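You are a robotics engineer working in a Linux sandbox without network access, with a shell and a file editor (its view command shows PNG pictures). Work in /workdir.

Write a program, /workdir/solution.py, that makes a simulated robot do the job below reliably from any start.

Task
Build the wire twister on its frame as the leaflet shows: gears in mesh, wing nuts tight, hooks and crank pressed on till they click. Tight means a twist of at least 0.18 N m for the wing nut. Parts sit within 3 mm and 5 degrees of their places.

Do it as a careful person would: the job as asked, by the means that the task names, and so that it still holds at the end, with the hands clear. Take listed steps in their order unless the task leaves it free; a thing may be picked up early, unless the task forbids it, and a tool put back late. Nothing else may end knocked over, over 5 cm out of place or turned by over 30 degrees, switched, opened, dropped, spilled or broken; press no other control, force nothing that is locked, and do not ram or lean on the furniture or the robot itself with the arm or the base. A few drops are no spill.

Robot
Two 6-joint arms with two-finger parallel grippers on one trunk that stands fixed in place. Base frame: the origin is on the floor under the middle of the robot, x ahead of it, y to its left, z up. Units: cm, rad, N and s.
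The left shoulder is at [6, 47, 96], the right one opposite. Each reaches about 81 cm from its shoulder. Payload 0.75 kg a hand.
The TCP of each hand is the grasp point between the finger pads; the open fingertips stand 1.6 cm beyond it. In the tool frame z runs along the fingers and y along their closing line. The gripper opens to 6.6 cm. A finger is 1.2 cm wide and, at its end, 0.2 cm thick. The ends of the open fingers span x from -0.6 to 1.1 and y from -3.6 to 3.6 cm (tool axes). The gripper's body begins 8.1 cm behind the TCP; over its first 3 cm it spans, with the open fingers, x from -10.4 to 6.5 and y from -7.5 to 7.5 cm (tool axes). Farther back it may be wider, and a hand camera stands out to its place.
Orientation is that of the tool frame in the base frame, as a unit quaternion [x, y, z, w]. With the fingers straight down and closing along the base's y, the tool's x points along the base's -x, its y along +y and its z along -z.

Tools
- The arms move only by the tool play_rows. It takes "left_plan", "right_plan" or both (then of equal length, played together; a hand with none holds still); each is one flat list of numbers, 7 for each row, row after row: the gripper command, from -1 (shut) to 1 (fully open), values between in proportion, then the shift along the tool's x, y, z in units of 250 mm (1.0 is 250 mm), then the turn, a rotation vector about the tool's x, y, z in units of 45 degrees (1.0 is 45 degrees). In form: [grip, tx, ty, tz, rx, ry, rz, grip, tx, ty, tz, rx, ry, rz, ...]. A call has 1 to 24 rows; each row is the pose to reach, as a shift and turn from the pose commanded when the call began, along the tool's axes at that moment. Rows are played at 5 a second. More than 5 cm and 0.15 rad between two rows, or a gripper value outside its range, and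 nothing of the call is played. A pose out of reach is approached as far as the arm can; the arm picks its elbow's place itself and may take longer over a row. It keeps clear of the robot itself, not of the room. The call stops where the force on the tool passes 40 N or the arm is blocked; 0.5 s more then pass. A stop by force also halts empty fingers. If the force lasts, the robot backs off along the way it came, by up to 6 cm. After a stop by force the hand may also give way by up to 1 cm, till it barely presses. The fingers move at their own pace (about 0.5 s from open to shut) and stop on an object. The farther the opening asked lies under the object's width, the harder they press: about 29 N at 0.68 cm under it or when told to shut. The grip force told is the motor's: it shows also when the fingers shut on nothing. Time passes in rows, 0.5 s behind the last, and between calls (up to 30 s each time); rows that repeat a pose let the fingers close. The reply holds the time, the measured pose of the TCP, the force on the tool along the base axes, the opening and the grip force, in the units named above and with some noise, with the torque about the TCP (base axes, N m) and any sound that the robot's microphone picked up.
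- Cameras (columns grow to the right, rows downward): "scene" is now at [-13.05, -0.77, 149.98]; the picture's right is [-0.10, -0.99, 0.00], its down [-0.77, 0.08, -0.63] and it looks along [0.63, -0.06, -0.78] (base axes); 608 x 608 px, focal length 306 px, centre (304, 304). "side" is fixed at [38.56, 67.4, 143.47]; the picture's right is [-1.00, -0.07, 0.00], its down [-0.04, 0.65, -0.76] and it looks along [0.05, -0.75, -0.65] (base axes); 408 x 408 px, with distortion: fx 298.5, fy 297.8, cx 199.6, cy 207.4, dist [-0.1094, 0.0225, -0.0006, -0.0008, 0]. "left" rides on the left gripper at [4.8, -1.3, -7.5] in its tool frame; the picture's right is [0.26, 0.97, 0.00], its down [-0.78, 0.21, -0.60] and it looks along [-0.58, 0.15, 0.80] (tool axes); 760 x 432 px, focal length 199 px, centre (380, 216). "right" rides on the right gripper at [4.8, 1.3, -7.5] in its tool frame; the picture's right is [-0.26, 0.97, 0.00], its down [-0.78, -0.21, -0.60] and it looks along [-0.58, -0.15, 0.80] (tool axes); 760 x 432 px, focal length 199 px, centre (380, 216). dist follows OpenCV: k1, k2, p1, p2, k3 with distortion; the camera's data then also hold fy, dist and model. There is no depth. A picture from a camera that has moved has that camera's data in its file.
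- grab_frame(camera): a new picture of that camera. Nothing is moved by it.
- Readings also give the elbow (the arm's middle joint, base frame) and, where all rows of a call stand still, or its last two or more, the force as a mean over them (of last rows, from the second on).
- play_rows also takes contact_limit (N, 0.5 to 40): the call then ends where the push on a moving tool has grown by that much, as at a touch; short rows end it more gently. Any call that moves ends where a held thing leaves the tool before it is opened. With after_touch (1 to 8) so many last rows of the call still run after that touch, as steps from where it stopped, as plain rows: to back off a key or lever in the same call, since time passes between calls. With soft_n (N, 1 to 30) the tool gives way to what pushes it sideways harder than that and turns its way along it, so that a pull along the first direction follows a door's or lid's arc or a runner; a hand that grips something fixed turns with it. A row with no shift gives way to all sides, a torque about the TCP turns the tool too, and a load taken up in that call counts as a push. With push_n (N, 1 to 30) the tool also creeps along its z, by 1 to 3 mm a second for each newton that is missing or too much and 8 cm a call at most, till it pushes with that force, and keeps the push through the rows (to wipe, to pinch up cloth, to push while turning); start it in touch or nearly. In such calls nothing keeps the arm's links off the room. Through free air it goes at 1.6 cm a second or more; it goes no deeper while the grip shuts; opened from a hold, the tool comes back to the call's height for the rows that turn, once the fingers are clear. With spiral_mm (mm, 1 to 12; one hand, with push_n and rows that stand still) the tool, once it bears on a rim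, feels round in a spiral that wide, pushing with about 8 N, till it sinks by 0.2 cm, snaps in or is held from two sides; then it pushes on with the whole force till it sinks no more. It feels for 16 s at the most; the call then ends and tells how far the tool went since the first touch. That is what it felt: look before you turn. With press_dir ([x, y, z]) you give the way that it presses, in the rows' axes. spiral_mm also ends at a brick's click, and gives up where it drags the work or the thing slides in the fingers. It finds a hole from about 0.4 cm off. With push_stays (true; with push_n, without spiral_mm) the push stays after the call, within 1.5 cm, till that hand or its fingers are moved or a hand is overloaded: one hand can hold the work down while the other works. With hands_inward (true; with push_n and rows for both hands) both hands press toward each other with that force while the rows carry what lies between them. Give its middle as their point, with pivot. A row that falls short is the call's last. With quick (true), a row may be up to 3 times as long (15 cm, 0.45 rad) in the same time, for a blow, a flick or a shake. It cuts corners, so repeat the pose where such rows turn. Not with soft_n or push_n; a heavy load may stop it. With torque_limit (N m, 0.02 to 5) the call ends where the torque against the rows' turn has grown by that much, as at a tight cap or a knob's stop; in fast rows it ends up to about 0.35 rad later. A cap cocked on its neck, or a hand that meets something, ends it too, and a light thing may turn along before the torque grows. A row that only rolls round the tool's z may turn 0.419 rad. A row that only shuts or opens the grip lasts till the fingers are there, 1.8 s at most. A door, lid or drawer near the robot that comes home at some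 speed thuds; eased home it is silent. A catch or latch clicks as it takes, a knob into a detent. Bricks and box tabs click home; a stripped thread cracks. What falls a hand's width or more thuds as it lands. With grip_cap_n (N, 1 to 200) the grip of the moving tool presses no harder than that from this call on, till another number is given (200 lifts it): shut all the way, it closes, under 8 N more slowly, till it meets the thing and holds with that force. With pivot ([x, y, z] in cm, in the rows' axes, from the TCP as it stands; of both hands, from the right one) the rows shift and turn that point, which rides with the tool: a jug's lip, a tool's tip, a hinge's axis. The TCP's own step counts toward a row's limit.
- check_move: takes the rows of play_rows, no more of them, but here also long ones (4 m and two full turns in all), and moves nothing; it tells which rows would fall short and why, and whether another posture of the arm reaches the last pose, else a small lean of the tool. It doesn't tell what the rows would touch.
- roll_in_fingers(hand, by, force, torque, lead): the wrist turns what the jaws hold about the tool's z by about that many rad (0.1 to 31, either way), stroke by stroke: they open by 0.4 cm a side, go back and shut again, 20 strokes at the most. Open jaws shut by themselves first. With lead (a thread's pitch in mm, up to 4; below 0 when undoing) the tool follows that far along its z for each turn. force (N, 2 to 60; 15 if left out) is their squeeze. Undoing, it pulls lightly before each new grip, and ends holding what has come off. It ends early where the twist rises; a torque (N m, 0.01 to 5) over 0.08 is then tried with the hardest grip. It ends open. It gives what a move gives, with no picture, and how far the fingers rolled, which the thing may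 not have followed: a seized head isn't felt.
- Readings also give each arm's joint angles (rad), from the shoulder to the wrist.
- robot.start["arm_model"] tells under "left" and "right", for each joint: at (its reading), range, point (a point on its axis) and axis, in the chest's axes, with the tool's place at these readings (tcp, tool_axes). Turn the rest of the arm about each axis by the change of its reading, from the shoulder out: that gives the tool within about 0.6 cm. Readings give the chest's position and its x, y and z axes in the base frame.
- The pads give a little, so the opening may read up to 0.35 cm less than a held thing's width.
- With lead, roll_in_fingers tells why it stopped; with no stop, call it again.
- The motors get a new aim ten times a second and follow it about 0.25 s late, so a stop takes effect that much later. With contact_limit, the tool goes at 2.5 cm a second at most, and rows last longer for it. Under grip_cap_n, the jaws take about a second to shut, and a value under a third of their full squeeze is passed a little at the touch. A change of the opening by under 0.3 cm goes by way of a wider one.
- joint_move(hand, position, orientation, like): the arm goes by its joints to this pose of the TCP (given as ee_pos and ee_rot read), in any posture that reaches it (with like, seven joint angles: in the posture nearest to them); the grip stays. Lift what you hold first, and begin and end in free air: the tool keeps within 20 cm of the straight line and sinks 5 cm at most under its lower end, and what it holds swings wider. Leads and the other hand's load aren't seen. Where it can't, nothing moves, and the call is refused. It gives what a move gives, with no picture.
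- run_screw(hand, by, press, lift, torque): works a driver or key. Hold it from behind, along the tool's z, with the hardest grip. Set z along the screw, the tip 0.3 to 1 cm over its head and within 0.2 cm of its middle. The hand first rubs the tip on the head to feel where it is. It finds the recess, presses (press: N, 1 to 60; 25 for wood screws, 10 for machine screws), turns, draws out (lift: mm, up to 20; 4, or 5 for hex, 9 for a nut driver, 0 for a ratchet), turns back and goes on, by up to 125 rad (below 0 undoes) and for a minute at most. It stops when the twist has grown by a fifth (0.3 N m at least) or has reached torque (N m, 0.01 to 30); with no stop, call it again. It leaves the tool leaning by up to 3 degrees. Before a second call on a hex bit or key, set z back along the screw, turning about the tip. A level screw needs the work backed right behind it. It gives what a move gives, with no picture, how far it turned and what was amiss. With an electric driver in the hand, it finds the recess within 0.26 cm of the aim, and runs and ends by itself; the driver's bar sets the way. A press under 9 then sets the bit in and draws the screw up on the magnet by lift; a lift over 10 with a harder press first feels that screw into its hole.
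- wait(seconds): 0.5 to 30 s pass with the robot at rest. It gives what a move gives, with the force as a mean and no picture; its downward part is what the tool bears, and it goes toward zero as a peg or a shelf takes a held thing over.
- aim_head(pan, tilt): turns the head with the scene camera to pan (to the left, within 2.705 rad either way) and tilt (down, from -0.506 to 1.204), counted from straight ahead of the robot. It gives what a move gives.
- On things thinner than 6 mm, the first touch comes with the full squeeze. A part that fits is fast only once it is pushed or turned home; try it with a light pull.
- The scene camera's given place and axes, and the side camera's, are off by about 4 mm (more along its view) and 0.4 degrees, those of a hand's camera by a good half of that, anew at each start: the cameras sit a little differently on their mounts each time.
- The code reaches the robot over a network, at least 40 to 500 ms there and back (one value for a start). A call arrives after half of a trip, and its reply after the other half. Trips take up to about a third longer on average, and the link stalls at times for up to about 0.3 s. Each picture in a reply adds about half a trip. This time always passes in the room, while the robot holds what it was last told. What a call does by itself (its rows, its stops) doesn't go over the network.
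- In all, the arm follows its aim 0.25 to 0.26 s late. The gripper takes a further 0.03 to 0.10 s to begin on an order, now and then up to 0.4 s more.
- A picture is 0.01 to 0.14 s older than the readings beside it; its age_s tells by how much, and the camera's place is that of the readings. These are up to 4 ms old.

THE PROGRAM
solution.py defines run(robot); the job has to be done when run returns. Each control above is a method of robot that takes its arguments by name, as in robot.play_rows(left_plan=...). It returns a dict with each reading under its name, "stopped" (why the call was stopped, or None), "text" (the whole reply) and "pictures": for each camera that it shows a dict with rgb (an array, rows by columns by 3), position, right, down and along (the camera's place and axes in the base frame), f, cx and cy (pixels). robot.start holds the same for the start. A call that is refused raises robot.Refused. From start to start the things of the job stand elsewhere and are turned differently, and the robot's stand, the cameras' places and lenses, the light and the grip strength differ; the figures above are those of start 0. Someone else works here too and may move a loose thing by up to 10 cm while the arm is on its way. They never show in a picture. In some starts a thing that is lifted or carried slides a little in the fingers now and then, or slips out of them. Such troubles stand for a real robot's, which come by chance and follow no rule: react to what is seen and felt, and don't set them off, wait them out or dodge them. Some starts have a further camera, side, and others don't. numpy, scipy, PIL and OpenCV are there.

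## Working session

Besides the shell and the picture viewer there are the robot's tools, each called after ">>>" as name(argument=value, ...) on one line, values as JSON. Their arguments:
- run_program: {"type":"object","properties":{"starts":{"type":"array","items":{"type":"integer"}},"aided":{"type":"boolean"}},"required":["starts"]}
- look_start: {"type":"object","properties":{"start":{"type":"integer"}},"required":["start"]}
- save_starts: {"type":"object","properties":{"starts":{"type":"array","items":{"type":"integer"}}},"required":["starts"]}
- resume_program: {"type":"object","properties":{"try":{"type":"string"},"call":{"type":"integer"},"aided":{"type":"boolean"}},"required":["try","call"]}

Start 0 reads:
time: 0.0
left_ee_pos: [28.19, 6.07, 106.5]
left_ee_rot: [0.004, 1.0, 0.006, -0.004]
left_ft_force: [-0.2, -0.3, 0.2]
left_moment: [0.04, -0.02, -0.02]
left_opening: 6.59
left_grip_force: 0.0
left_joint angles: [1.073, 0.405, 0.0, 0.99, 0.003, 1.761, 1.066]
left_elbow: [14.34, 31.89, 121.24]
right_ee_pos: [29.33, -74.71, 101.67]
right_ee_rot: [0.001, 1.0, 0.01, -0.01]
right_ft_force: [-0.2, -0.1, -0.1]
right_moment: [0.0, 0.0, -0.01]
right_opening: 6.6
right_grip_force: 0.0
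right_joint angles: [-0.869, 0.038, 0.0, 1.67, -0.003, 1.463, -0.867]
right_elbow: [10.5, -52.49, 125.61]
chest position: [-0.01, -0.02, 96.01]
chest axes: [[1.0, -0.0004, 0.0], [0.0004, 1.0, 0.0], [0.0, 0.0, 1.0]]
head pan, tilt: [-0.101, 0.89]
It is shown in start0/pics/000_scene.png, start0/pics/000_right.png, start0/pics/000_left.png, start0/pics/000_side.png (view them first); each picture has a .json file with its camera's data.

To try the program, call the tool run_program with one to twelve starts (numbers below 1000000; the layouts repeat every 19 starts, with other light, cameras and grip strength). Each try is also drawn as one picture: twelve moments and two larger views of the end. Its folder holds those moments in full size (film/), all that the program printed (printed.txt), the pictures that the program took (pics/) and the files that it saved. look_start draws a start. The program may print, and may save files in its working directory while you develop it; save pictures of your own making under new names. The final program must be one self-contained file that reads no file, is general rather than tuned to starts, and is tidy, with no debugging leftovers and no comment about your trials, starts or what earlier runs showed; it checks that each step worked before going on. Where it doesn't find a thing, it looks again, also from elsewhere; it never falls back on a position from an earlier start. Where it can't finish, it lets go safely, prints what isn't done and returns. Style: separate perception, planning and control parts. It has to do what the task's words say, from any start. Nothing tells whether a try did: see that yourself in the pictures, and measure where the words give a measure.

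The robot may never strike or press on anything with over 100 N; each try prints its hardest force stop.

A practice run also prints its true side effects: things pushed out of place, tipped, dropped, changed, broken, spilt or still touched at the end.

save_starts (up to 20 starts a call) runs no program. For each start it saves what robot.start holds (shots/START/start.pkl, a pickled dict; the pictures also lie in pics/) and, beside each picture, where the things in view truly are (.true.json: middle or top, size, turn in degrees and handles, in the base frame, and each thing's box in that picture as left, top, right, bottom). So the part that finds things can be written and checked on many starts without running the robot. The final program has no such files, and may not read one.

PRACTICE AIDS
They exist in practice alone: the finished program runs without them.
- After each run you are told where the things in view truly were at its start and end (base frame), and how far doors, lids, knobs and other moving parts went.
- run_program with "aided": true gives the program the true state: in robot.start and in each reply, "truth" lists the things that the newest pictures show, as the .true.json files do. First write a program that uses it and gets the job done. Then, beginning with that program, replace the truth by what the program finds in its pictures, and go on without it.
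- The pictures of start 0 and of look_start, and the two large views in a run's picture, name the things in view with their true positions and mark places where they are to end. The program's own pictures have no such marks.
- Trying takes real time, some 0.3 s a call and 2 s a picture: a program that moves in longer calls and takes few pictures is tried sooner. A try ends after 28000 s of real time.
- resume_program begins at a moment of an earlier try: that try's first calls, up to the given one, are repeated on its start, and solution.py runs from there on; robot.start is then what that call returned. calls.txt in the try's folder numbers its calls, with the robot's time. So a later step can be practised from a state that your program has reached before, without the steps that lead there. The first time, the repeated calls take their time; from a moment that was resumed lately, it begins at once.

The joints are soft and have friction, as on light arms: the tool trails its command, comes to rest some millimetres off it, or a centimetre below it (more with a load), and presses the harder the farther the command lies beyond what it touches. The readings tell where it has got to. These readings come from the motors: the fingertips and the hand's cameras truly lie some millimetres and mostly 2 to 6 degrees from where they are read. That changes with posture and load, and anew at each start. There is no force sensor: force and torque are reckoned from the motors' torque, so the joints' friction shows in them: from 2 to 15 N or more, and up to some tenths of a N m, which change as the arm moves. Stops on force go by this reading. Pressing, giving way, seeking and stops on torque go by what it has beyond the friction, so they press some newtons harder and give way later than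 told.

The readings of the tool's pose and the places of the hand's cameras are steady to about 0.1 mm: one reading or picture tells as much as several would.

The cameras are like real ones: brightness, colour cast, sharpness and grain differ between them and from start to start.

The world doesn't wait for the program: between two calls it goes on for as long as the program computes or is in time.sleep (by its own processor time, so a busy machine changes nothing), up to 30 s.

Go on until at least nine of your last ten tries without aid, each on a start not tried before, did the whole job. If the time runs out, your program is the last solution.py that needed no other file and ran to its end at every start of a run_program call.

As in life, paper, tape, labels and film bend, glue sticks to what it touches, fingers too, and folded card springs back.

```bash
cd /workdir && ls -laR . | head -50 && cat start0/pics/*.json | head -150; nproc; free -g; python3 -V
```

```text
.:
total 16
drwxr-xr-x  4 agent agent 4096 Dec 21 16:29 .
drwxr-xr-x 22 root  root  4096 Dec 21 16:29 ..
drwxr-xr-x  2 agent agent 4096 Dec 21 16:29 pics
drwxr-xr-x  3 agent agent 4096 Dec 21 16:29 start0

./pics:
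total 8
drwxr-xr-x 2 agent agent 4096 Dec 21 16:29 .
drwxr-xr-x 4 agent agent 4096 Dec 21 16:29 ..

./start0:
total 12
drwxr-xr-x 3 agent agent 4096 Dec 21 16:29 .
drwxr-xr-x 4 agent agent 4096 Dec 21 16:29 ..
drwxr-xr-x 2 agent agent 4096 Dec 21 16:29 pics

./start0/pics:
total 1544
drwxr-xr-x 2 agent agent   4096 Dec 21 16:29 .
drwxr-xr-x 3 agent agent   4096 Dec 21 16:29 ..
-rw-r--r-- 1 agent agent    194 Jan  1  1970 000_left.json
-rw-r--r-- 1 agent agent 406473 Jan  1  1970 000_left.png
-rw-r--r-- 1 agent agent    198 Jan  1  1970 000_right.json
-rw-r--r-- 1 agent agent 431624 Jan  1  1970 000_right.png
-rw-r--r-- 1 agent agent    198 Jan  1  1970 000_scene.json
-rw-r--r-- 1 agent agent 445422 Jan  1  1970 000_scene.png
-rw-r--r-- 1 agent agent    276 Jan  1  1970 000_side.json
-rw-r--r-- 1 agent agent 263637 Jan  1  1970 000_side.png
{"position": [23.52, 4.65, 113.97], "right": [-0.2494, 0.9683, 0.0139], "down": [0.7818, 0.1929, 0.5931], "along": [0.5716, 0.1587, -0.805], "f": 198.8, "cx": 380.0, "cy": 216.0, "age_s": 0.053}{"position": [24.74, -73.58, 109.28], "right": [0.2583, 0.9659, 0.0149], "down": [0.7864, -0.2192, 0.5774], "along": [0.5611, -0.1374, -0.8163], "f": 198.8, "cx": 380.0, "cy": 216.0, "age_s": 0.047}{"position": [-13.05, -0.77, 149.98], "right": [-0.1009, -0.9949, 0.0], "down": [-0.7731, 0.0784, -0.6294], "along": [0.6261, -0.0635, -0.7771], "f": 306.1, "cx": 304.0, "cy": 304.0, "age_s": 0.037}{"position": [38.56, 67.4, 143.47], "right": [-0.9978, -0.0663, 0.0], "down": [-0.0433, 0.6527, -0.7563], "along": [0.0501, -0.7547, -0.6542], "f": 298.5, "cx": 199.6, "cy": 207.4, "fy": 297.8, "dist": [-0.1094, 0.0225, -0.0006, -0.0008, 0], "model": "radial", "age_s": 0.038}2
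               total        used        free      shared  buff/cache   available
Mem:               3           0           3           0           0           3
Swap:              0           0           0
Python 3.13.15
```

View /workdir/start0/pics/000_scene.png

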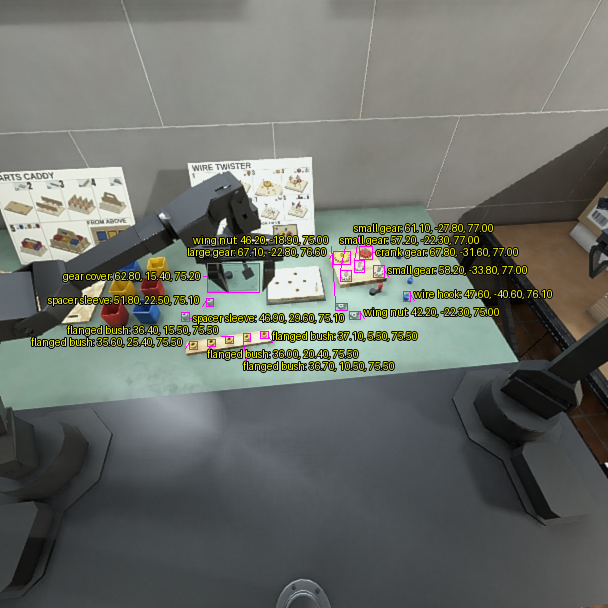

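View /workdir/start0/pics/000_right.png

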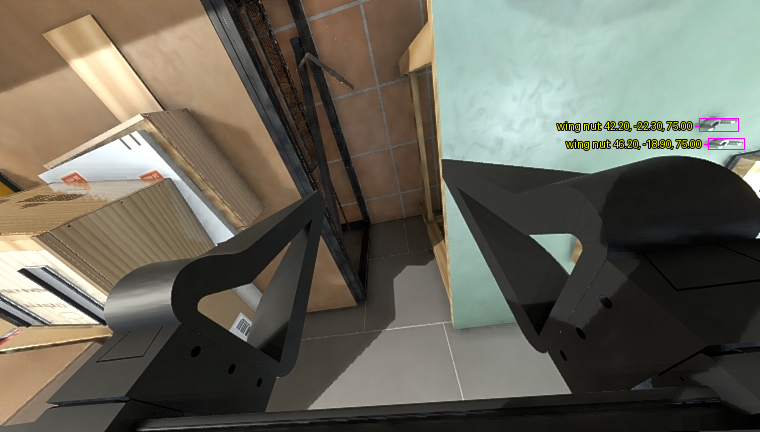

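View /workdir/start0/pics/000_left.png

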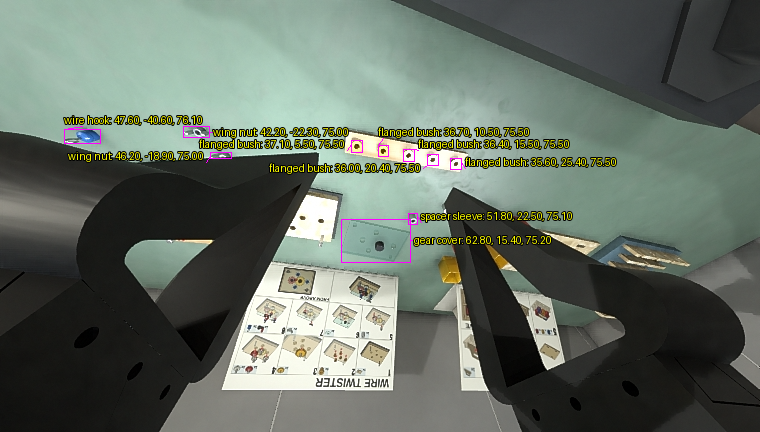

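View /workdir/start0/pics/000_side.png

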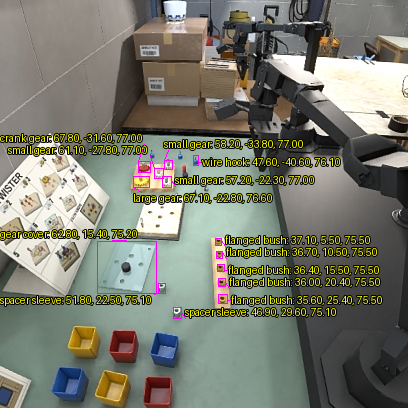

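>>> save_starts(starts=[0,1,2,3,4,5,6,7,8,9,10,11,12,13,14,15,16,17,18])

```text
shots/0: start.pkl, pics/000_scene.true.json, pics/000_right.true.json, pics/000_left.true.json, pics/000_side.true.json
shots/1: start.pkl, pics/000_scene.true.json, pics/000_right.true.json, pics/000_left.true.json, pics/000_side.true.json
shots/2: start.pkl, pics/000_scene.true.json, pics/000_right.true.json, pics/000_left.true.json, pics/000_side.true.json
shots/3: start.pkl, pics/000_scene.true.json, pics/000_right.true.json, pics/000_left.true.json, pics/000_side.true.json
shots/4: start.pkl, pics/000_scene.true.json, pics/000_right.true.json, pics/000_left.true.json, pics/000_side.true.json
shots/5: start.pkl, pics/000_scene.true.json, pics/000_right.true.json, pics/000_left.true.json, pics/000_side.true.json
shots/6: start.pkl, pics/000_scene.true.json, pics/000_right.true.json, pics/000_left.true.json, pics/000_side.true.json
shots/7: start.pkl, pics/000_scene.true.json, pics/000_right.true.json, pics/000_left.true.json, pics/000_side.true.json
shots/8: start.pkl, pics/000_scene.true.json, pics/000_right.true.json, pics/000_left.true.json, pics/000_side.true.json
shots/9: start.pkl, pics/000_scene.true.json, pics/000_right.true.json, pics/000_left.true.json, pics/000_side.true.json
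shots/10: start.pkl, pics/000_scene.true.json, pics/000_right.true.json, pics/000_left.true.json, pics/000_side.true.json
shots/11: start.pkl, pics/000_scene.true.json, pics/000_right.true.json, pics/000_left.true.json, pics/000_side.true.json
shots/12: start.pkl, pics/000_scene.true.json, pics/000_right.true.json, pics/000_left.true.json, pics/000_side.true.json
shots/13: start.pkl, pics/000_scene.true.json, pics/000_right.true.json, pics/000_left.true.json, pics/000_side.true.json
shots/14: start.pkl, pics/000_scene.true.json, pics/000_right.true.json, pics/000_left.true.json, pics/000_side.true.json
shots/15: start.pkl, pics/000_scene.true.json, pics/000_right.true.json, pics/000_left.true.json, pics/000_side.true.json
shots/16: start.pkl, pics/000_scene.true.json, pics/000_right.true.json, pics/000_left.true.json, pics/000_side.true.json
shots/17: start.pkl, pics/000_scene.true.json, pics/000_right.true.json, pics/000_left.true.json, pics/000_side.true.json
shots/18: start.pkl, pics/000_scene.true.json, pics/000_right.true.json, pics/000_left.true.json, pics/000_side.true.json
```

```bash
cd /workdir && ls -R shots | head -40; cat shots/0/pics/*scene*.true.json; pip list 2>/dev/null
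```

```text
shots:
0
1
10
11
12
13
14
15
16
17
18
2
3
4
5
6
7
8
9

shots/0:
pics
start.pkl

shots/0/pics:
000_left.json
000_left.png
000_left.true.json
000_right.json
000_right.png
000_right.true.json
000_scene.json
000_scene.png
000_scene.true.json
000_side.json
000_side.png
000_side.true.json

shots/1:
{"time_s": 0.0, "things": [{"name": "flanged bush", "centre": [35.6, 25.4, 75.5], "size": [2.0, 2.0, 1.8], "yaw": -86.0, "tilt": 0, "foot_top_z": [74.6, 76.4], "box": [189, 341, 197, 349]}, {"name": "flanged bush", "centre": [36.0, 20.4, 75.5], "size": [2.0, 2.0, 1.8], "yaw": -86.0, "tilt": 0, "foot_top_z": [74.6, 76.4], "box": [207, 339, 215, 346]}, {"name": "flanged bush", "centre": [36.4, 15.5, 75.5], "size": [2.0, 2.0, 1.8], "yaw": -86.0, "tilt": 0, "foot_top_z": [74.6, 76.4], "box": [225, 336, 233, 343]}, {"name": "flanged bush", "centre": [36.7, 10.5, 75.5], "size": [2.0, 2.0, 1.8], "yaw": -86.0, "tilt": 0, "foot_top_z": [74.6, 76.4], "box": [243, 333, 250, 341]}, {"name": "flanged bush", "centre": [37.1, 5.5, 75.5], "size": [2.0, 2.0, 1.8], "yaw": -86.0, "tilt": 0, "foot_top_z": [74.6, 76.4], "box": [260, 331, 268, 338]}, {"name": "large gear", "centre": [67.1, -22.8, 76.6], "size": [6.0, 5.9, 4.1], "yaw": -85.0, "tilt": 0, "foot_top_z": [74.6, 78.7], "box": [333, 251, 350, 264]}, {"name": "small gear", "centre": [57.2, -22.3, 77.0], "size": [3.6, 3.4, 4.9], "yaw": -85.0, "tilt": 0, "foot_top_z": [74.6, 79.5], "box": [340, 270, 351, 281]}, {"name": "small gear", "centre": [61.1, -27.8, 77.0], "size": [3.6, 3.4, 4.9], "yaw": -85.0, "tilt": 0, "foot_top_z": [74.6, 79.5], "box": [354, 260, 364, 272]}, {"name": "small gear", "centre": [58.2, -33.8, 77.0], "size": [3.6, 3.4, 4.9], "yaw": -85.0, "tilt": 0, "foot_top_z": [74.6, 79.5], "box": [373, 265, 384, 277]}, {"name":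 "crank gear", "centre": [67.8, -31.6, 77.0], "size": [4.8, 4.7, 4.9], "yaw": -85.0, "tilt": 0, "foot_top_z": [74.6, 79.5], "box": [359, 246, 372, 259]}, {"name": "spacer sleeve", "centre": [46.9, 29.6, 75.1], "size": [1.8, 1.8, 2.2], "yaw": -109.0, "tilt": 0, "foot_top_z": [74.0, 76.2], "box": [181, 312, 189, 321]}, {"name": "spacer sleeve", "centre": [51.8, 22.5, 75.1], "size": [1.8, 1.8, 2.2], "yaw": -58.0, "tilt": 0, "foot_top_z": [74.0, 76.2], "box": [206, 298, 213, 306]}, {"name": "gear cover", "centre": [62.8, 15.4, 75.2], "size": [16.4, 12.4, 2.5], "yaw": -93.0, "tilt": 0, "foot_top_z": [74.0, 76.5], "box": [207, 263, 259, 292]}, {"name": "wing nut", "centre": [42.2, -22.3, 75.0], "size": [3.6, 1.7, 2.1], "yaw": -79.0, "tilt": 0, "foot_top_z": [74.0, 76.1], "box": [349, 311, 360, 319]}, {"name": "wing nut", "centre": [46.2, -18.9, 75.0], "size": [3.6, 1.7, 2.1], "yaw": -93.0, "tilt": 0, "foot_top_z": [74.0, 76.1], "box": [335, 303, 347, 310]}, {"name": "wire hook", "centre": [47.6, -40.6, 76.1], "size": [1.9, 1.9, 4.1], "yaw": -94.0, "tilt": 0, "foot_top_z": [74.0, 78.1], "box": [403, 291, 410, 301]}]}
```

```bash
cd /workdir && cat > /tmp/a.py <<'E'
import pickle, json, glob, numpy as np
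s=pickle.load(open('shots/0/start.pkl','rb'))
for k,v in s.items():
    if k=='pictures':
        for c,p in v.items(): print(c,{a:(b if a!='rgb' else b.shape) for a,b in p.items()})
    else: print(k,':',v)
for i in range(19):
    th={}
    for f in sorted(glob.glob(f'shots/{i}/pics/*.true.json')):
        for t in json.load(open(f))['things']:
            th[(t['name'],tuple(t['centre']))]=t
    print('---',i)
    for k,t in sorted(th.items()): print('  ',t['name'],t['centre'],t['size'],t['yaw'],t['tilt'],t['foot_top_z'], {a:b for a,b in t.items() if a not in('name','centre','size','yaw','tilt','foot_top_z','box')})
    if i>3: break
E
python3 /tmp/a.py; python3 -c "
import cv2, scipy, numpy, PIL; print(cv2.__version__, scipy.__version__, numpy.__version__, PIL.__version__)"; python3 -c "import matplotlib" ; python3 -c "import torch"; which gcc g++ cc
```

```text
stopped : None
text : time: 0.0
left_ee_pos: [28.19, 6.07, 106.5]
left_ee_rot: [0.004, 1.0, 0.006, -0.004]
left_ft_force: [-0.2, -0.3, 0.2]
left_moment: [0.04, -0.02, -0.02]
left_opening: 6.59
left_grip_force: 0.0
left_joint angles: [1.073, 0.405, 0.0, 0.99, 0.003, 1.761, 1.066]
left_elbow: [14.34, 31.89, 121.24]
right_ee_pos: [29.33, -74.71, 101.67]
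right_ee_rot: [0.001, 1.0, 0.01, -0.01]
right_ft_force: [-0.2, -0.1, -0.1]
right_moment: [0.0, 0.0, -0.01]
right_opening: 6.6
right_grip_force: 0.0
right_joint angles: [-0.869, 0.038, 0.0, 1.67, -0.003, 1.463, -0.867]
right_elbow: [10.5, -52.49, 125.61]
chest position: [-0.01, -0.02, 96.01]
chest axes: [[1.0, -0.0004, 0.0], [0.0004, 1.0, 0.0], [0.0, 0.0, 1.0]]
head pan, tilt: [-0.101, 0.89]
time : 0.0
left_ee_pos : [28.19, 6.07, 106.5]
left_ee_rot : [0.004, 1.0, 0.006, -0.004]
left_ft_force : [-0.2, -0.3, 0.2]
left_moment : [0.04, -0.02, -0.02]
left_opening : 6.59
left_grip_force : 0.0
left_joint angles : [1.073, 0.405, 0.0, 0.99, 0.003, 1.761, 1.066]
left_elbow : [14.34, 31.89, 121.24]
right_ee_pos : [29.33, -74.71, 101.67]
right_ee_rot : [0.001, 1.0, 0.01, -0.01]
right_ft_force : [-0.2, -0.1, -0.1]
right_moment : [0.0, 0.0, -0.01]
right_opening : 6.6
right_grip_force : 0.0
right_joint angles : [-0.869, 0.038, 0.0, 1.67, -0.003, 1.463, -0.867]
right_elbow : [10.5, -52.49, 125.61]
chest position : [-0.01, -0.02, 96.01]
chest axes : [[1.0, -0.0004, 0.0], [0.0004, 1.0, 0.0], [0.0, 0.0, 1.0]]
head pan, tilt : [-0.101, 0.89]
scene {'position': array([-13.05,  -0.77, 149.98]), 'right': array([-0.1009, -0.9949,  0.    ]), 'down': array([-0.7731,  0.0784, -0.6294]), 'along': array([ 0.6261, -0.0635, -0.7771]), 'f': 306.1, 'cx': 304.0, 'cy': 304.0, 'age_s': 0.037, 'rgb': (608, 608, 3)}
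right {'position': array([ 24.74, -73.58, 109.28]), 'right': array([0.2583, 0.9659, 0.0149]), 'down': array([ 0.7864, -0.2192,  0.5774]), 'along': array([ 0.5611, -0.1374, -0.8163]), 'f': 198.8, 'cx': 380.0, 'cy': 216.0, 'age_s': 0.047, 'rgb': (432, 760, 3)}
left {'position': array([ 23.52,   4.65, 113.97]), 'right': array([-0.2494,  0.9683,  0.0139]), 'down': array([0.7818, 0.1929, 0.5931]), 'along': array([ 0.5716,  0.1587, -0.805 ]), 'f': 198.8, 'cx': 380.0, 'cy': 216.0, 'age_s': 0.053, 'rgb': (432, 760, 3)}
side {'position': array([ 38.56,  67.4 , 143.47]), 'right': array([-0.9978, -0.0663,  0.    ]), 'down': array([-0.0433,  0.6527, -0.7563]), 'along': array([ 0.0501, -0.7547, -0.6542]), 'f': 298.5, 'cx': 199.6, 'cy': 207.4, 'fy': 297.8, 'dist': array([-0.1094,  0.0225, -0.0006, -0.0008,  0.    ]), 'model': 'radial', 'age_s': 0.038, 'rgb': (408, 408, 3)}
arm_model : {'left': {'at': [1.07285, 0.40561, 0.0, 0.9896, 0.00262, 1.76086, 1.06605], 'range': [[-3.05433, 3.05433], [-1.81514, 1.22173], [0.0, 0.0], [0.03491, 3.10669], [-3.05433, 3.05433], [-1.8326, 2.19911], [-3.05433, 3.05433]], 'point': [[6.0, 47.0, -4.81], [6.0, 47.0, 0.0], [6.0, 47.0, 0.0], [14.27, 31.79, 25.21], [23.67, 14.49, 28.71], [28.38, 5.84, 30.45], [28.28, 5.96, 19.98]], 'axis': [[0.0, 0.0, -1.0], [0.8786, 0.4776, 0.0], [0.0, 0.0, 0.0], [0.8786, 0.4776, 0.0], [-0.4703, 0.8651, -0.1746], [0.8788, 0.4772, -0.0026], [0.0093, -0.0116, 0.9999]], 'slides': [False, False, False, False, False, False, False], 'tcp': [28.2, 6.07, 10.48], 'tool_axes': [[-0.9999, 0.0065, 0.0085], [0.0066, 0.9999, 0.0115], [-0.0085, 0.0115, -0.9999]]}, 'right': {'at': [-0.86917, 0.03787, 0.0, 1.67045, -0.00297, 1.46189, -0.8676], 'range': [[-3.05433, 3.05433], [-1.81514, 1.22173], [0.0, 0.0], [0.03491, 3.10669], [-3.05433, 3.05433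], [-1.8326, 2.19911], [-3.05433, 3.05433]], 'point': [[6.0, -47.0, -4.8], [6.0, -47.0, 0.0], [6.0, -47.0, 0.0], [10.57, -52.41, 29.75], [23.36, -67.54, 27.01], [29.76, -75.11, 25.64], [29.54, -74.9, 15.17]], 'axis': [[0.0, 0.0, 1.0], [0.7638, 0.6455, 0.0], [0.0, 0.0, 0.0], [0.7638, 0.6455, 0.0], [0.6394, -0.7566, -0.137], [0.7635, 0.6458, -0.0029], [-0.0207, 0.0199, -0.9996]], 'slides': [False, False, False, False, False, False, False], 'tcp': [29.35, -74.71, 5.68], 'tool_axes': [[-0.9998, 0.0017, 0.0199], [0.0021, 0.9998, 0.0199], [-0.0199, 0.0199, -0.9996]]}}
--- 0
   crank gear [67.8, -31.6, 77.0] [4.8, 4.7, 4.9] -85.0 0 [74.6, 79.5] {}
   flanged bush [35.6, 25.4, 75.5] [2.0, 2.0, 1.8] -86.0 0 [74.6, 76.4] {}
   flanged bush [36.0, 20.4, 75.5] [2.0, 2.0, 1.8] -86.0 0 [74.6, 76.4] {}
   flanged bush [36.4, 15.5, 75.5] [2.0, 2.0, 1.8] -86.0 0 [74.6, 76.4] {}
   flanged bush [36.7, 10.5, 75.5] [2.0, 2.0, 1.8] -86.0 0 [74.6, 76.4] {}
   flanged bush [37.1, 5.5, 75.5] [2.0, 2.0, 1.8] -86.0 0 [74.6, 76.4] {}
   gear cover [62.8, 15.4, 75.2] [16.4, 12.4, 2.5] -93.0 0 [74.0, 76.5] {}
   large gear [67.1, -22.8, 76.6] [6.0, 5.9, 4.1] -85.0 0 [74.6, 78.7] {}
   small gear [57.2, -22.3, 77.0] [3.6, 3.4, 4.9] -85.0 0 [74.6, 79.5] {}
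   small gear [58.2, -33.8, 77.0] [3.6, 3.4, 4.9] -85.0 0 [74.6, 79.5] {}
   small gear [61.1, -27.8, 77.0] [3.6, 3.4, 4.9] -85.0 0 [74.6, 79.5] {}
   spacer sleeve [46.9, 29.6, 75.1] [1.8, 1.8, 2.2] -109.0 0 [74.0, 76.2] {}
   spacer sleeve [51.8, 22.5, 75.1] [1.8, 1.8, 2.2] -58.0 0 [74.0, 76.2] {}
   wing nut [42.2, -22.3, 75.0] [3.6, 1.7, 2.1] -79.0 0 [74.0, 76.1] {}
   wing nut [46.2, -18.9, 75.0] [3.6, 1.7, 2.1] -93.0 0 [74.0, 76.1] {}
   wire hook [47.6, -40.6, 76.1] [1.9, 1.9, 4.1] -94.0 0 [74.0, 78.1] {}
--- 1
   crank gear [64.7, -32.7, 77.0] [4.8, 4.7, 4.9] -81.0 0 [74.6, 79.5] {}
   flanged bush [44.3, 18.3, 75.5] [2.0, 2.0, 1.8] -87.0 0 [74.6, 76.4] {}
   flanged bush [44.6, 13.3, 75.5] [2.0, 2.0, 1.8] -87.0 0 [74.6, 76.4] {}
   flanged bush [44.8, 8.3, 75.5] [2.0, 2.0, 1.8] -87.0 0 [74.6, 76.4] {}
   flanged bush [45.0, 3.3, 75.5] [2.0, 2.0, 1.8] -87.0 0 [74.6, 76.4] {}
   flanged bush [45.3, -1.7, 75.5] [2.0, 2.0, 1.8] -87.0 0 [74.6, 76.4] {}
   gear cover [59.3, 16.0, 75.2] [16.4, 12.4, 2.5] -87.0 0 [74.0, 76.5] {}
   large gear [63.3, -24.0, 76.6] [6.0, 5.9, 4.1] -81.0 0 [74.6, 78.7] {}
   small gear [53.4, -24.2, 77.0] [3.6, 3.4, 4.9] -81.0 0 [74.6, 79.5] {}
   small gear [55.2, -35.6, 77.0] [3.6, 3.4, 4.9] -81.0 0 [74.6, 79.5] {}
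   small gear [57.7, -29.4, 77.0] [3.6, 3.4, 4.9] -81.0 0 [74.6, 79.5] {}
   spacer sleeve [51.8, 31.6, 75.1] [1.8, 1.8, 2.2] -57.0 0 [74.0, 76.2] {}
   spacer sleeve [58.9, 28.5, 75.1] [1.8, 1.8, 2.2] -101.0 0 [74.0, 76.2] {}
   wing nut [35.1, -22.8, 75.0] [3.6, 1.7, 2.1] -126.0 0 [74.0, 76.1] {}
   wing nut [41.8, -8.9, 75.0] [3.6, 1.7, 2.1] -56.0 0 [74.0, 76.1] {}
   wire hook [46.7, -28.8, 76.1] [1.9, 1.9, 4.1] -96.0 0 [74.0, 78.1] {}
--- 2
   crank gear [66.9, -30.9, 77.0] [4.8, 4.7, 4.9] -89.0 0 [74.6, 79.5] {}
   flanged bush [35.9, 26.0, 75.5] [2.0, 2.0, 1.8] -80.0 0 [74.6, 76.4] {}
   flanged bush [36.8, 21.1, 75.5] [2.0, 2.0, 1.8] -80.0 0 [74.6, 76.4] {}
   flanged bush [37.6, 16.2, 75.5] [2.0, 2.0, 1.8] -80.0 0 [74.6, 76.4] {}
   flanged bush [38.5, 11.2, 75.5] [2.0, 2.0, 1.8] -80.0 0 [74.6, 76.4] {}
   flanged bush [39.4, 6.3, 75.5] [2.0, 2.0, 1.8] -80.0 0 [74.6, 76.4] {}
   gear cover [65.6, 15.9, 75.2] [16.4, 12.4, 2.5] -102.0 0 [74.0, 76.5] {}
   large gear [66.8, -22.1, 76.6] [6.0, 5.9, 4.1] -89.0 0 [74.6, 78.7] {}
   small gear [57.0, -20.8, 77.0] [3.6, 3.4, 4.9] -89.0 0 [74.6, 79.5] {}
   small gear [57.1, -32.4, 77.0] [3.6, 3.4, 4.9] -89.0 0 [74.6, 79.5] {}
   small gear [60.4, -26.5, 77.0] [3.6, 3.4, 4.9] -89.0 0 [74.6, 79.5] {}
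   spacer sleeve [48.8, 28.0, 75.1] [1.8, 1.8, 2.2] -67.0 0 [74.0, 76.2] {}
   spacer sleeve [52.0, 24.1, 75.1] [1.8, 1.8, 2.2] -69.0 0 [74.0, 76.2] {}
   wing nut [41.8, -15.8, 75.0] [3.6, 1.7, 2.1] -50.0 0 [74.0, 76.1] {}
   wing nut [42.0, -30.8, 75.0] [3.6, 1.7, 2.1] -152.0 0 [74.0, 76.1] {}
   wire hook [49.3, -41.9, 76.1] [1.9, 1.9, 4.1] -117.0 0 [74.0, 78.1] {}
--- 3
   crank gear [61.8, -32.5, 77.0] [4.8, 4.7, 4.9] -92.0 0 [74.6, 79.5] {}
   flanged bush [35.0, 7.4, 75.5] [2.0, 2.0, 1.8] -99.0 0 [74.6, 76.4] {}
   flanged bush [35.7, 12.3, 75.5] [2.0, 2.0, 1.8] -99.0 0 [74.6, 76.4] {}
   flanged bush [36.5, 17.2, 75.5] [2.0, 2.0, 1.8] -99.0 0 [74.6, 76.4] {}
   flanged bush [37.3, 22.2, 75.5] [2.0, 2.0, 1.8] -99.0 0 [74.6, 76.4] {}
   flanged bush [38.1, 27.1, 75.5] [2.0, 2.0, 1.8] -99.0 0 [74.6, 76.4] {}
   gear cover [59.6, 17.1, 75.2] [16.4, 12.4, 2.5] -91.0 0 [74.0, 76.5] {}
   large gear [62.1, -23.7, 76.6] [6.0, 5.9, 4.1] -92.0 0 [74.6, 78.7] {}
   small gear [51.9, -33.6, 77.0] [3.6, 3.4, 4.9] -92.0 0 [74.6, 79.5] {}
   small gear [52.3, -22.0, 77.0] [3.6, 3.4, 4.9] -92.0 0 [74.6, 79.5] {}
   small gear [55.5, -27.9, 77.0] [3.6, 3.4, 4.9] -92.0 0 [74.6, 79.5] {}
   spacer sleeve [46.7, 22.1, 75.1] [1.8, 1.8, 2.2] -90.0 0 [74.0, 76.2] {}
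   spacer sleeve [70.0, 22.1, 75.1] [1.8, 1.8, 2.2] -79.0 0 [74.0, 76.2] {}
   wing nut [35.7, -20.7, 75.0] [3.6, 1.7, 2.1] -90.0 0 [74.0, 76.1] {}
   wing nut [39.7, -18.8, 75.0] [3.6, 1.7, 2.1] -75.0 0 [74.0, 76.1] {}
   wire hook [36.4, -38.6, 76.1] [1.9, 1.9, 4.1] -78.0 0 [74.0, 78.1] {}
--- 4
   crank gear [63.4, -32.6, 77.0] [4.8, 4.7, 4.9] -99.0 0 [74.6, 79.5] {}
   flanged bush [37.7, 3.7, 75.5] [2.0, 2.0, 1.8] -107.0 0 [74.6, 76.4] {}
   flanged bush [39.2, 8.5, 75.5] [2.0, 2.0, 1.8] -107.0 0 [74.6, 76.4] {}
   flanged bush [40.7, 13.3, 75.5] [2.0, 2.0, 1.8] -107.0 0 [74.6, 76.4] {}
   flanged bush [42.1, 18.1, 75.5] [2.0, 2.0, 1.8] -107.0 0 [74.6, 76.4] {}
   flanged bush [43.6, 22.9, 75.5] [2.0, 2.0, 1.8] -107.0 0 [74.6, 76.4] {}
   gear cover [59.3, 16.5, 75.2] [16.4, 12.4, 2.5] -99.0 0 [74.0, 76.5] {}
   large gear [64.7, -23.9, 76.6] [6.0, 5.9, 4.1] -99.0 0 [74.6, 78.7] {}
   small gear [53.5, -32.5, 77.0] [3.6, 3.4, 4.9] -99.0 0 [74.6, 79.5] {}
   small gear [55.2, -21.0, 77.0] [3.6, 3.4, 4.9] -99.0 0 [74.6, 79.5] {}
   small gear [57.7, -27.3, 77.0] [3.6, 3.4, 4.9] -99.0 0 [74.6, 79.5] {}
   spacer sleeve [49.8, 28.5, 75.1] [1.8, 1.8, 2.2] -106.0 0 [74.0, 76.2] {}
   spacer sleeve [67.3, 29.2, 75.1] [1.8, 1.8, 2.2] -74.0 0 [74.0, 76.2] {}
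   wing nut [43.1, -17.9, 75.0] [3.6, 1.7, 2.1] -63.0 0 [74.0, 76.1] {}
   wing nut [47.8, -21.7, 75.0] [3.6, 1.7, 2.1] -99.0 0 [74.0, 76.1] {}
   wire hook [42.2, -34.2, 76.1] [1.9, 1.9, 4.1] -85.0 0 [74.0, 78.1] {}
4.12.0 1.16.1 2.3.5 12.3.0Traceback (most recent call last):
  File "<string>", line 1, in <module>
    import matplotlib
ModuleNotFoundError: No module named 'matplotlib'
Traceback (most recent call last):
  File "<string>", line 1, in <module>
    import torch
ModuleNotFoundError: No module named 'torch'
which: no gcc in (/usr/local/sbin:/usr/local/bin:/usr/sbin:/usr/bin:/sbin:/bin)
which: no g++ in (/usr/local/sbin:/usr/local/bin:/usr/sbin:/usr/bin:/sbin:/bin)
which: no cc in (/usr/local/sbin:/usr/local/bin:/usr/sbin:/usr/bin:/sbin:/bin)
```

>>> look_start(start=1)

```text
time: 0.0
left_ee_pos: [39.54, 12.99, 95.77]
left_ee_rot: [0.003, 1.0, 0.007, -0.006]
left_ft_force: [-0.9, 0.2, 0.1]
left_moment: [-0.05, 0.01, -0.01]
left_opening: 6.62
left_grip_force: 0.1
left_joint angles: [0.792, 0.454, 0.0, 1.272, 0.0, 1.435, 0.787]
left_elbow: [18.88, 33.9, 120.6]
right_ee_pos: [40.14, -26.27, 98.52]
right_ee_rot: [-0.001, 1.0, -0.003, -0.007]
right_ft_force: [-0.2, 0.0, 1.0]
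right_moment: [-0.02, 0.02, 0.02]
right_opening: 6.6
right_grip_force: 0.1
right_joint angles: [0.545, 0.168, 0.0, 1.607, 0.002, 1.382, 0.541]
right_elbow: [15.12, -41.56, 124.87]
chest position: [0.0, -0.01, 96.0]
chest axes: [[1.0, -0.0004, 0.0], [0.0004, 1.0, 0.0], [0.0, 0.0, 1.0]]
head pan, tilt: [0.052, 1.059]
pictures: runs/002_start1/pics/000_scene.png, runs/002_start1/pics/000_right.png, runs/002_start1/pics/000_left.png, runs/002_start1/pics/000_side.png
```

View /workdir/runs/002_start1/pics/000_scene.png

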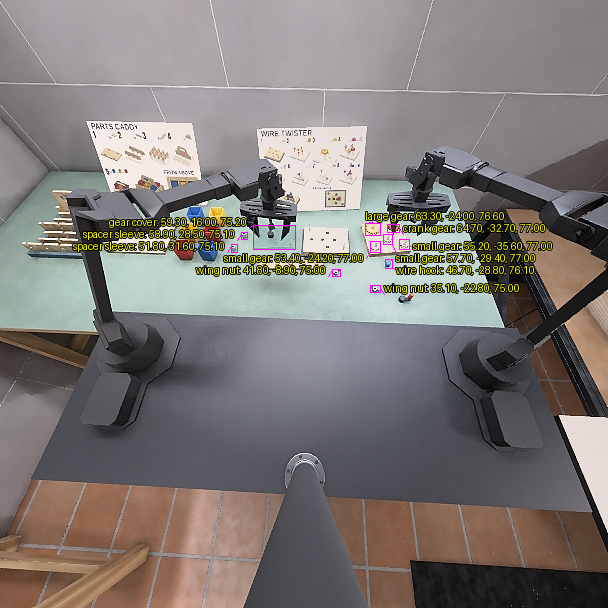

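```bash
cd /workdir && mkdir -p v && python3 -c "
import cv2,numpy as np
ims=[cv2.imread(f'shots/{i}/pics/000_scene.png') for i in range(19)]
for k in range(0,19,6):
    g=ims[k:k+6]
    while len(g)<6: g.append(np.zeros_like(ims[0]))
    cv2.imwrite(f'v/sc{k}.png',np.vstack([np.hstack(g[:3]),np.hstack(g[3:])]))
"
```

```text
(no output)
```

View /workdir/v/sc0.png

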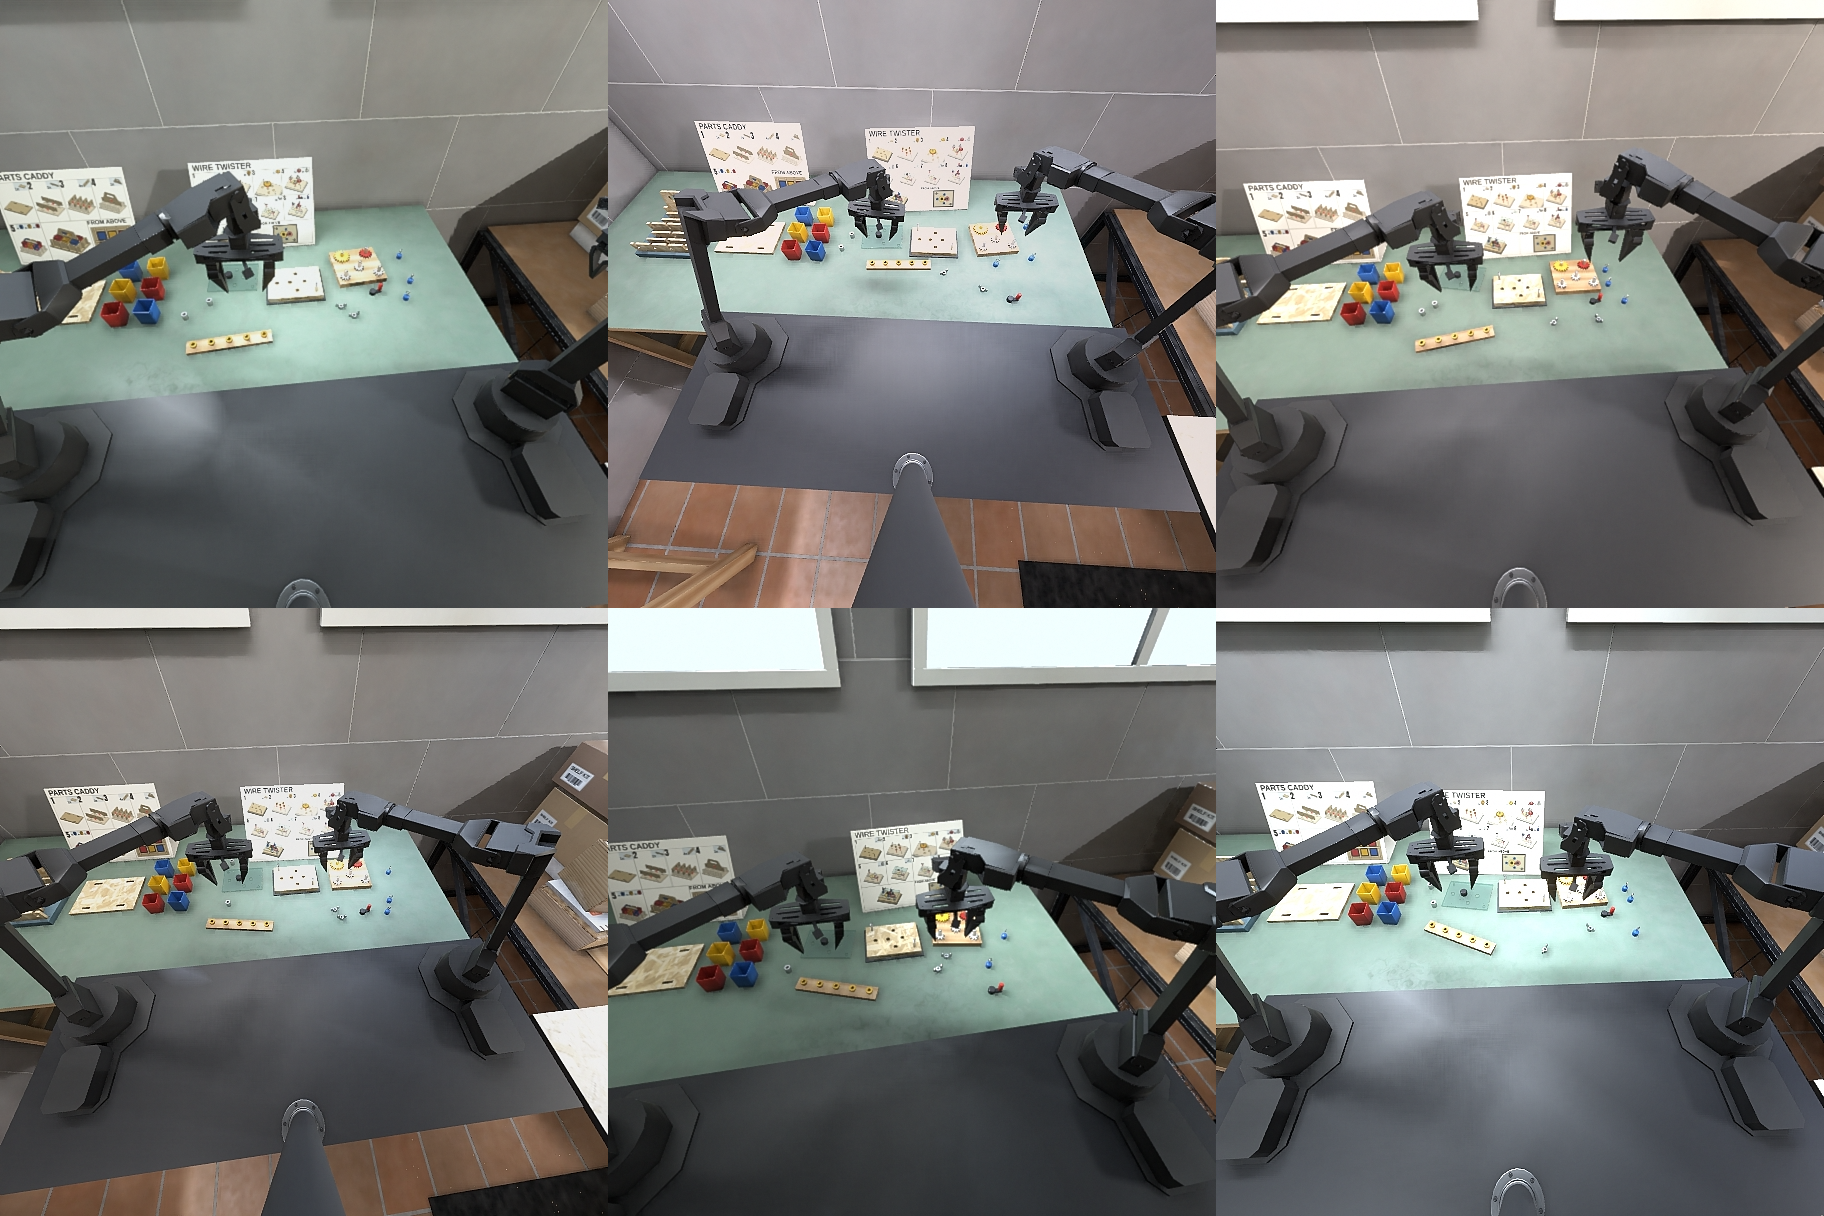

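```bash
cd /workdir
cat > solution.py <<'E'
import numpy as np, pickle, time
from scipy.spatial.transform import Rotation as Rot
DOWN=np.diag([-1.,1,-1])
def Rz(a): return Rot.from_euler('z',a,degrees=True).as_matrix()
def Ry(a): return Rot.from_euler('y',a,degrees=True).as_matrix()
def Rx(a): return Rot.from_euler('x',a,degrees=True).as_matrix()
class Arm:
    def __init__(s,robot,side):
        s.r=robot;s.side=side;s.last=robot.start
        s.p,s.R=s.meas(); s.g=1
    def meas(s):
        return np.array(s.last[s.side+'_ee_pos']),Rot.from_quat(s.last[s.side+'_ee_rot']).as_matrix()
    def go(s,p,R,step=3,hold=2,**k):
        p=np.array(p,float)
        d=s.R.T@(p-s.p); rv=Rot.from_matrix(s.R.T@R).as_rotvec()
        n=int(max(1,np.ceil(np.linalg.norm(d)/step),np.ceil(np.linalg.norm(rv)/0.13)))
        if n+hold>24:
            s.go((s.p+p)/2,s.R@Rot.from_rotvec(rv/2).as_matrix(),step,0); return s.go(p,R,step,hold)
        rows=[]
        for i in list(range(1,n+1))+[n]*hold:
            rows+=[s.g]+list(d*i/n/25)+list(rv*i/n/(np.pi/4))
        t=time.time()
        s.last=s.r.play_rows(**{s.side+'_plan':rows},**k)
        s.p,s.R=p,R
        mp,mR=s.meas()
        print(s.side,'cmd',p.round(2),'err',(mp-p).round(2),np.degrees(Rot.from_matrix(mR@R.T).as_rotvec()).round(2),s.last['stopped'],list(s.last['pictures']),round(time.time()-t,2))
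        return s.last
def run(robot):
    L=Arm(robot,'left');R=Arm(robot,'right')
    print(robot.start.get('truth'))
    r=L.go([45,20,100],DOWN); print(r['text']); print({k:v for k,v in r.items() if k not in('text','pictures')})
    r=robot.grab_frame(camera='left'); print(r['text'])
    for y in (16,6,-4):
      for z in (97,89):
        L.go([70 if z>90 else 66,y,z],Ry(-15)@DOWN)
        t=time.time();robot.grab_frame(camera='left');print(time.time()-t)
    L.go([55,0,90],DOWN);robot.grab_frame(camera='left')
    L.go([55,-3,84],DOWN);robot.grab_frame(camera='left')
    L.go([55,15,90],DOWN);robot.grab_frame(camera='left')
    L.go([58,15,82],DOWN);robot.grab_frame(camera='left')
    L.go([45,25,82],DOWN);robot.grab_frame(camera='left')
    L.go([35,15,81],DOWN);robot.grab_frame(camera='left')
    L.go([35,35,100],DOWN)
    R.go([40,-35,100],DOWN)
    R.go([55,-28,88],DOWN);robot.grab_frame(camera='right')
    R.go([42,-21,82],DOWN);robot.grab_frame(camera='right')
    R.go([46,-38,83],DOWN);robot.grab_frame(camera='right')
    R.go([35,-55,100],DOWN)
    r=robot.aim_head(pan=0,tilt=0.7);print(r['text'])
    robot.grab_frame(camera='scene')
E
```

```text
(no output)
```

>>> run_program(starts=[0], aided=true)

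```text
start 0: the program ran to its end; ended at 46 s after 37 calls; force stops 0; side effects: none; picture: runs/003_start0/film.png
truly, at the start (base frame, cm): flanged bush middle [35.6, 25.4, 75.5], turned -86.0 degrees; flanged bush middle [36.0, 20.4, 75.5], turned -86.0 degrees; flanged bush middle [36.4, 15.5, 75.5], turned -86.0 degrees; flanged bush middle [36.7, 10.5, 75.5], turned -86.0 degrees; flanged bush middle [37.1, 5.5, 75.5], turned -86.0 degrees; large gear middle [67.1, -22.8, 76.6], turned -85.0 degrees; small gear middle [57.2, -22.3, 77.0], turned -85.0 degrees; small gear middle [61.1, -27.8, 77.0], turned -85.0 degrees; small gear middle [58.2, -33.8, 77.0], turned -85.0 degrees; crank gear middle [67.8, -31.6, 77.0], turned -85.0 degrees; spacer sleeve middle [46.9, 29.6, 75.1], turned -109.0 degrees; spacer sleeve middle [51.8, 22.5, 75.1], turned -58.0 degrees; gear cover middle [62.8, 15.4, 75.2], turned -93.0 degrees; wing nut middle [42.2, -22.3, 75.0], turned -79.0 degrees; wing nut middle [46.2, -18.9, 75.0], turned -93.0 degrees; wire hook middle [47.6, -40.6, 76.1], turned -94.0 degrees
truly, at the end (base frame, cm): flanged bush middle [35.6, 25.9, 75.7], turned -105.0 degrees; flanged bush middle [36.0, 20.5, 75.5], turned -86.0 degrees; flanged bush middle [36.3, 15.6, 75.5], turned -86.0 degrees; flanged bush middle [36.7, 10.6, 75.5], turned -86.0 degrees; flanged bush middle [37.1, 5.6, 75.5], turned -86.0 degrees; large gear middle [67.1, -22.8, 76.6], turned -85.0 degrees; small gear middle [57.2, -22.3, 77.0], turned -85.0 degrees; small gear middle [61.1, -27.8, 77.0], turned -85.0 degrees; small gear middle [58.2, -33.8, 77.0], turned -85.0 degrees; crank gear middle [67.8, -31.6, 77.0], turned -85.0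 degrees; spacer sleeve middle [46.9, 29.6, 75.1], turned -109.0 degrees; spacer sleeve middle [51.8, 22.5, 75.1], turned -58.0 degrees; gear cover middle [62.8, 15.4, 75.2], turned -93.0 degrees; wing nut middle [42.2, -22.3, 75.0], turned -79.0 degrees; wing nut middle [46.2, -18.9, 75.0], turned -93.0 degrees; wire hook middle [47.6, -40.6, 76.1], turned -94.0 degrees
op_z': [74.0, 76.1]}, {'name': 'wire hook', 'centre': [47.6, -40.6, 76.1], 'size': [1.9, 1.9, 4.1], 'yaw': -94.0, 'tilt': 0, 'foot_top_z': [74.0, 78.1]}]}
taken
left cmd [70. 16. 97.] err [-13.55   1.94   1.37] [-0.36  9.04  0.07] None [] 1.47
1.0893797874450684
left cmd [66. 16. 89.] err [-14.61   1.94   0.98] [ 0.24  9.61 -0.08] None [] 1.52
1.1521363258361816
left cmd [70.  6. 97.] err [-15.7    6.52  -2.1 ] [-0.23  8.93 -0.03] None [] 1.11
1.0894496440887451
left cmd [66.  6. 89.] err [-16.88   6.43  -2.43] [ 0.36  9.5  -0.07] None [] 1.33
1.0511577129364014
left cmd [70. -4. 97.] err [-18.39  11.64  -5.75] [0.   8.93 0.  ] None [] 1.1
1.1846139430999756
left cmd [66. -4. 89.] err [-19.54  11.7   -6.08] [ 0.7   9.38 -0.02] None [] 1.33
1.0563294887542725
left cmd [55.  0. 90.] err [-19.06  11.47  -4.4 ] [0.46 8.26 0.23] None [] 1.29
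left cmd [55. -3. 84.] err [-19.86  11.58  -3.33] [ 0.    7.8  -0.11] None [] 0.7
left cmd [55. 15. 90.] err [-18.83  11.27  -3.97] [-0.46  8.26  0.23] None [] 0.95
left cmd [58. 15. 82.] err [-20.36  11.59  -3.66] [-0.46  8.02  0.  ] None [] 0.67
left cmd [45. 25. 82.] err [-20.09  11.19  -2.29] [-0.46  8.02 -0.11] None [] 1.12
left cmd [35. 15. 81.] err [-15.92  15.27  -0.86] [-0.23  7.8  -0.11] None [] 0.65
left cmd [ 35.  35. 100.] err [-13.92  15.25  -1.79] [-1.38  8.15  0.  ] None [] 1.18
right cmd [ 40. -35. 100.] err [-0.23 -0.37 -0.29] [-0.8   0.34  0.23] None [] 1.45
right cmd [ 55. -28.  88.] err [ 0.   -0.46 -0.57] [-0.92  0.34  0.11] None [] 1.07
right cmd [ 42. -21.  82.] err [-0.17 -0.63 -1.17] [-1.72  1.15  0.23] None [] 0.99
right cmd [ 46. -38.  83.] err [-0.28 -0.28 -0.69] [-1.03  1.15 -0.23] None [] 0.97
right cmd [ 35. -55. 100.] err [-0.06  0.06 -0.47] [-0.23  1.26  0.11] None [] 1.18
time: 45.6
left_ee_pos: [21.19, 50.31, 98.42]
left_ee_rot: [-0.001, 0.998, -0.011, -0.068]
left_ft_force: [0.8, 0.0, -1.9]
left_moment: [-0.07, -0.08, 0.04]
left_opening: 6.59
left_grip_force: 0.1
left_joint angles: [-0.208, -0.564, 0.0, 2.347, -0.005, 1.497, -0.206]
left_elbow: [-4.86, 44.56, 124.38]
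right_ee_pos: [34.96, -54.95, 99.57]
right_ee_rot: [-0.001, 1.0, -0.002, -0.01]
right_ft_force: [1.3, 0.5, -5.5]
right_moment: [-0.14, -0.2, 0.02]
right_opening: 6.6
right_grip_force: 0.1
right_joint angles: [-0.262, -0.155, 0.0, 1.963, -0.009, 1.353, -0.262]
right_elbow: [7.22, -47.41, 126.45]
chest position: [-0.01, -0.02, 96.01]
chest axes: [[1.0, 0.0, 0.0], [0.0, 1.0, 0.0], [0.0, 0.0, 1.0]]
head pan, tilt: [-0.002, 0.7]
```

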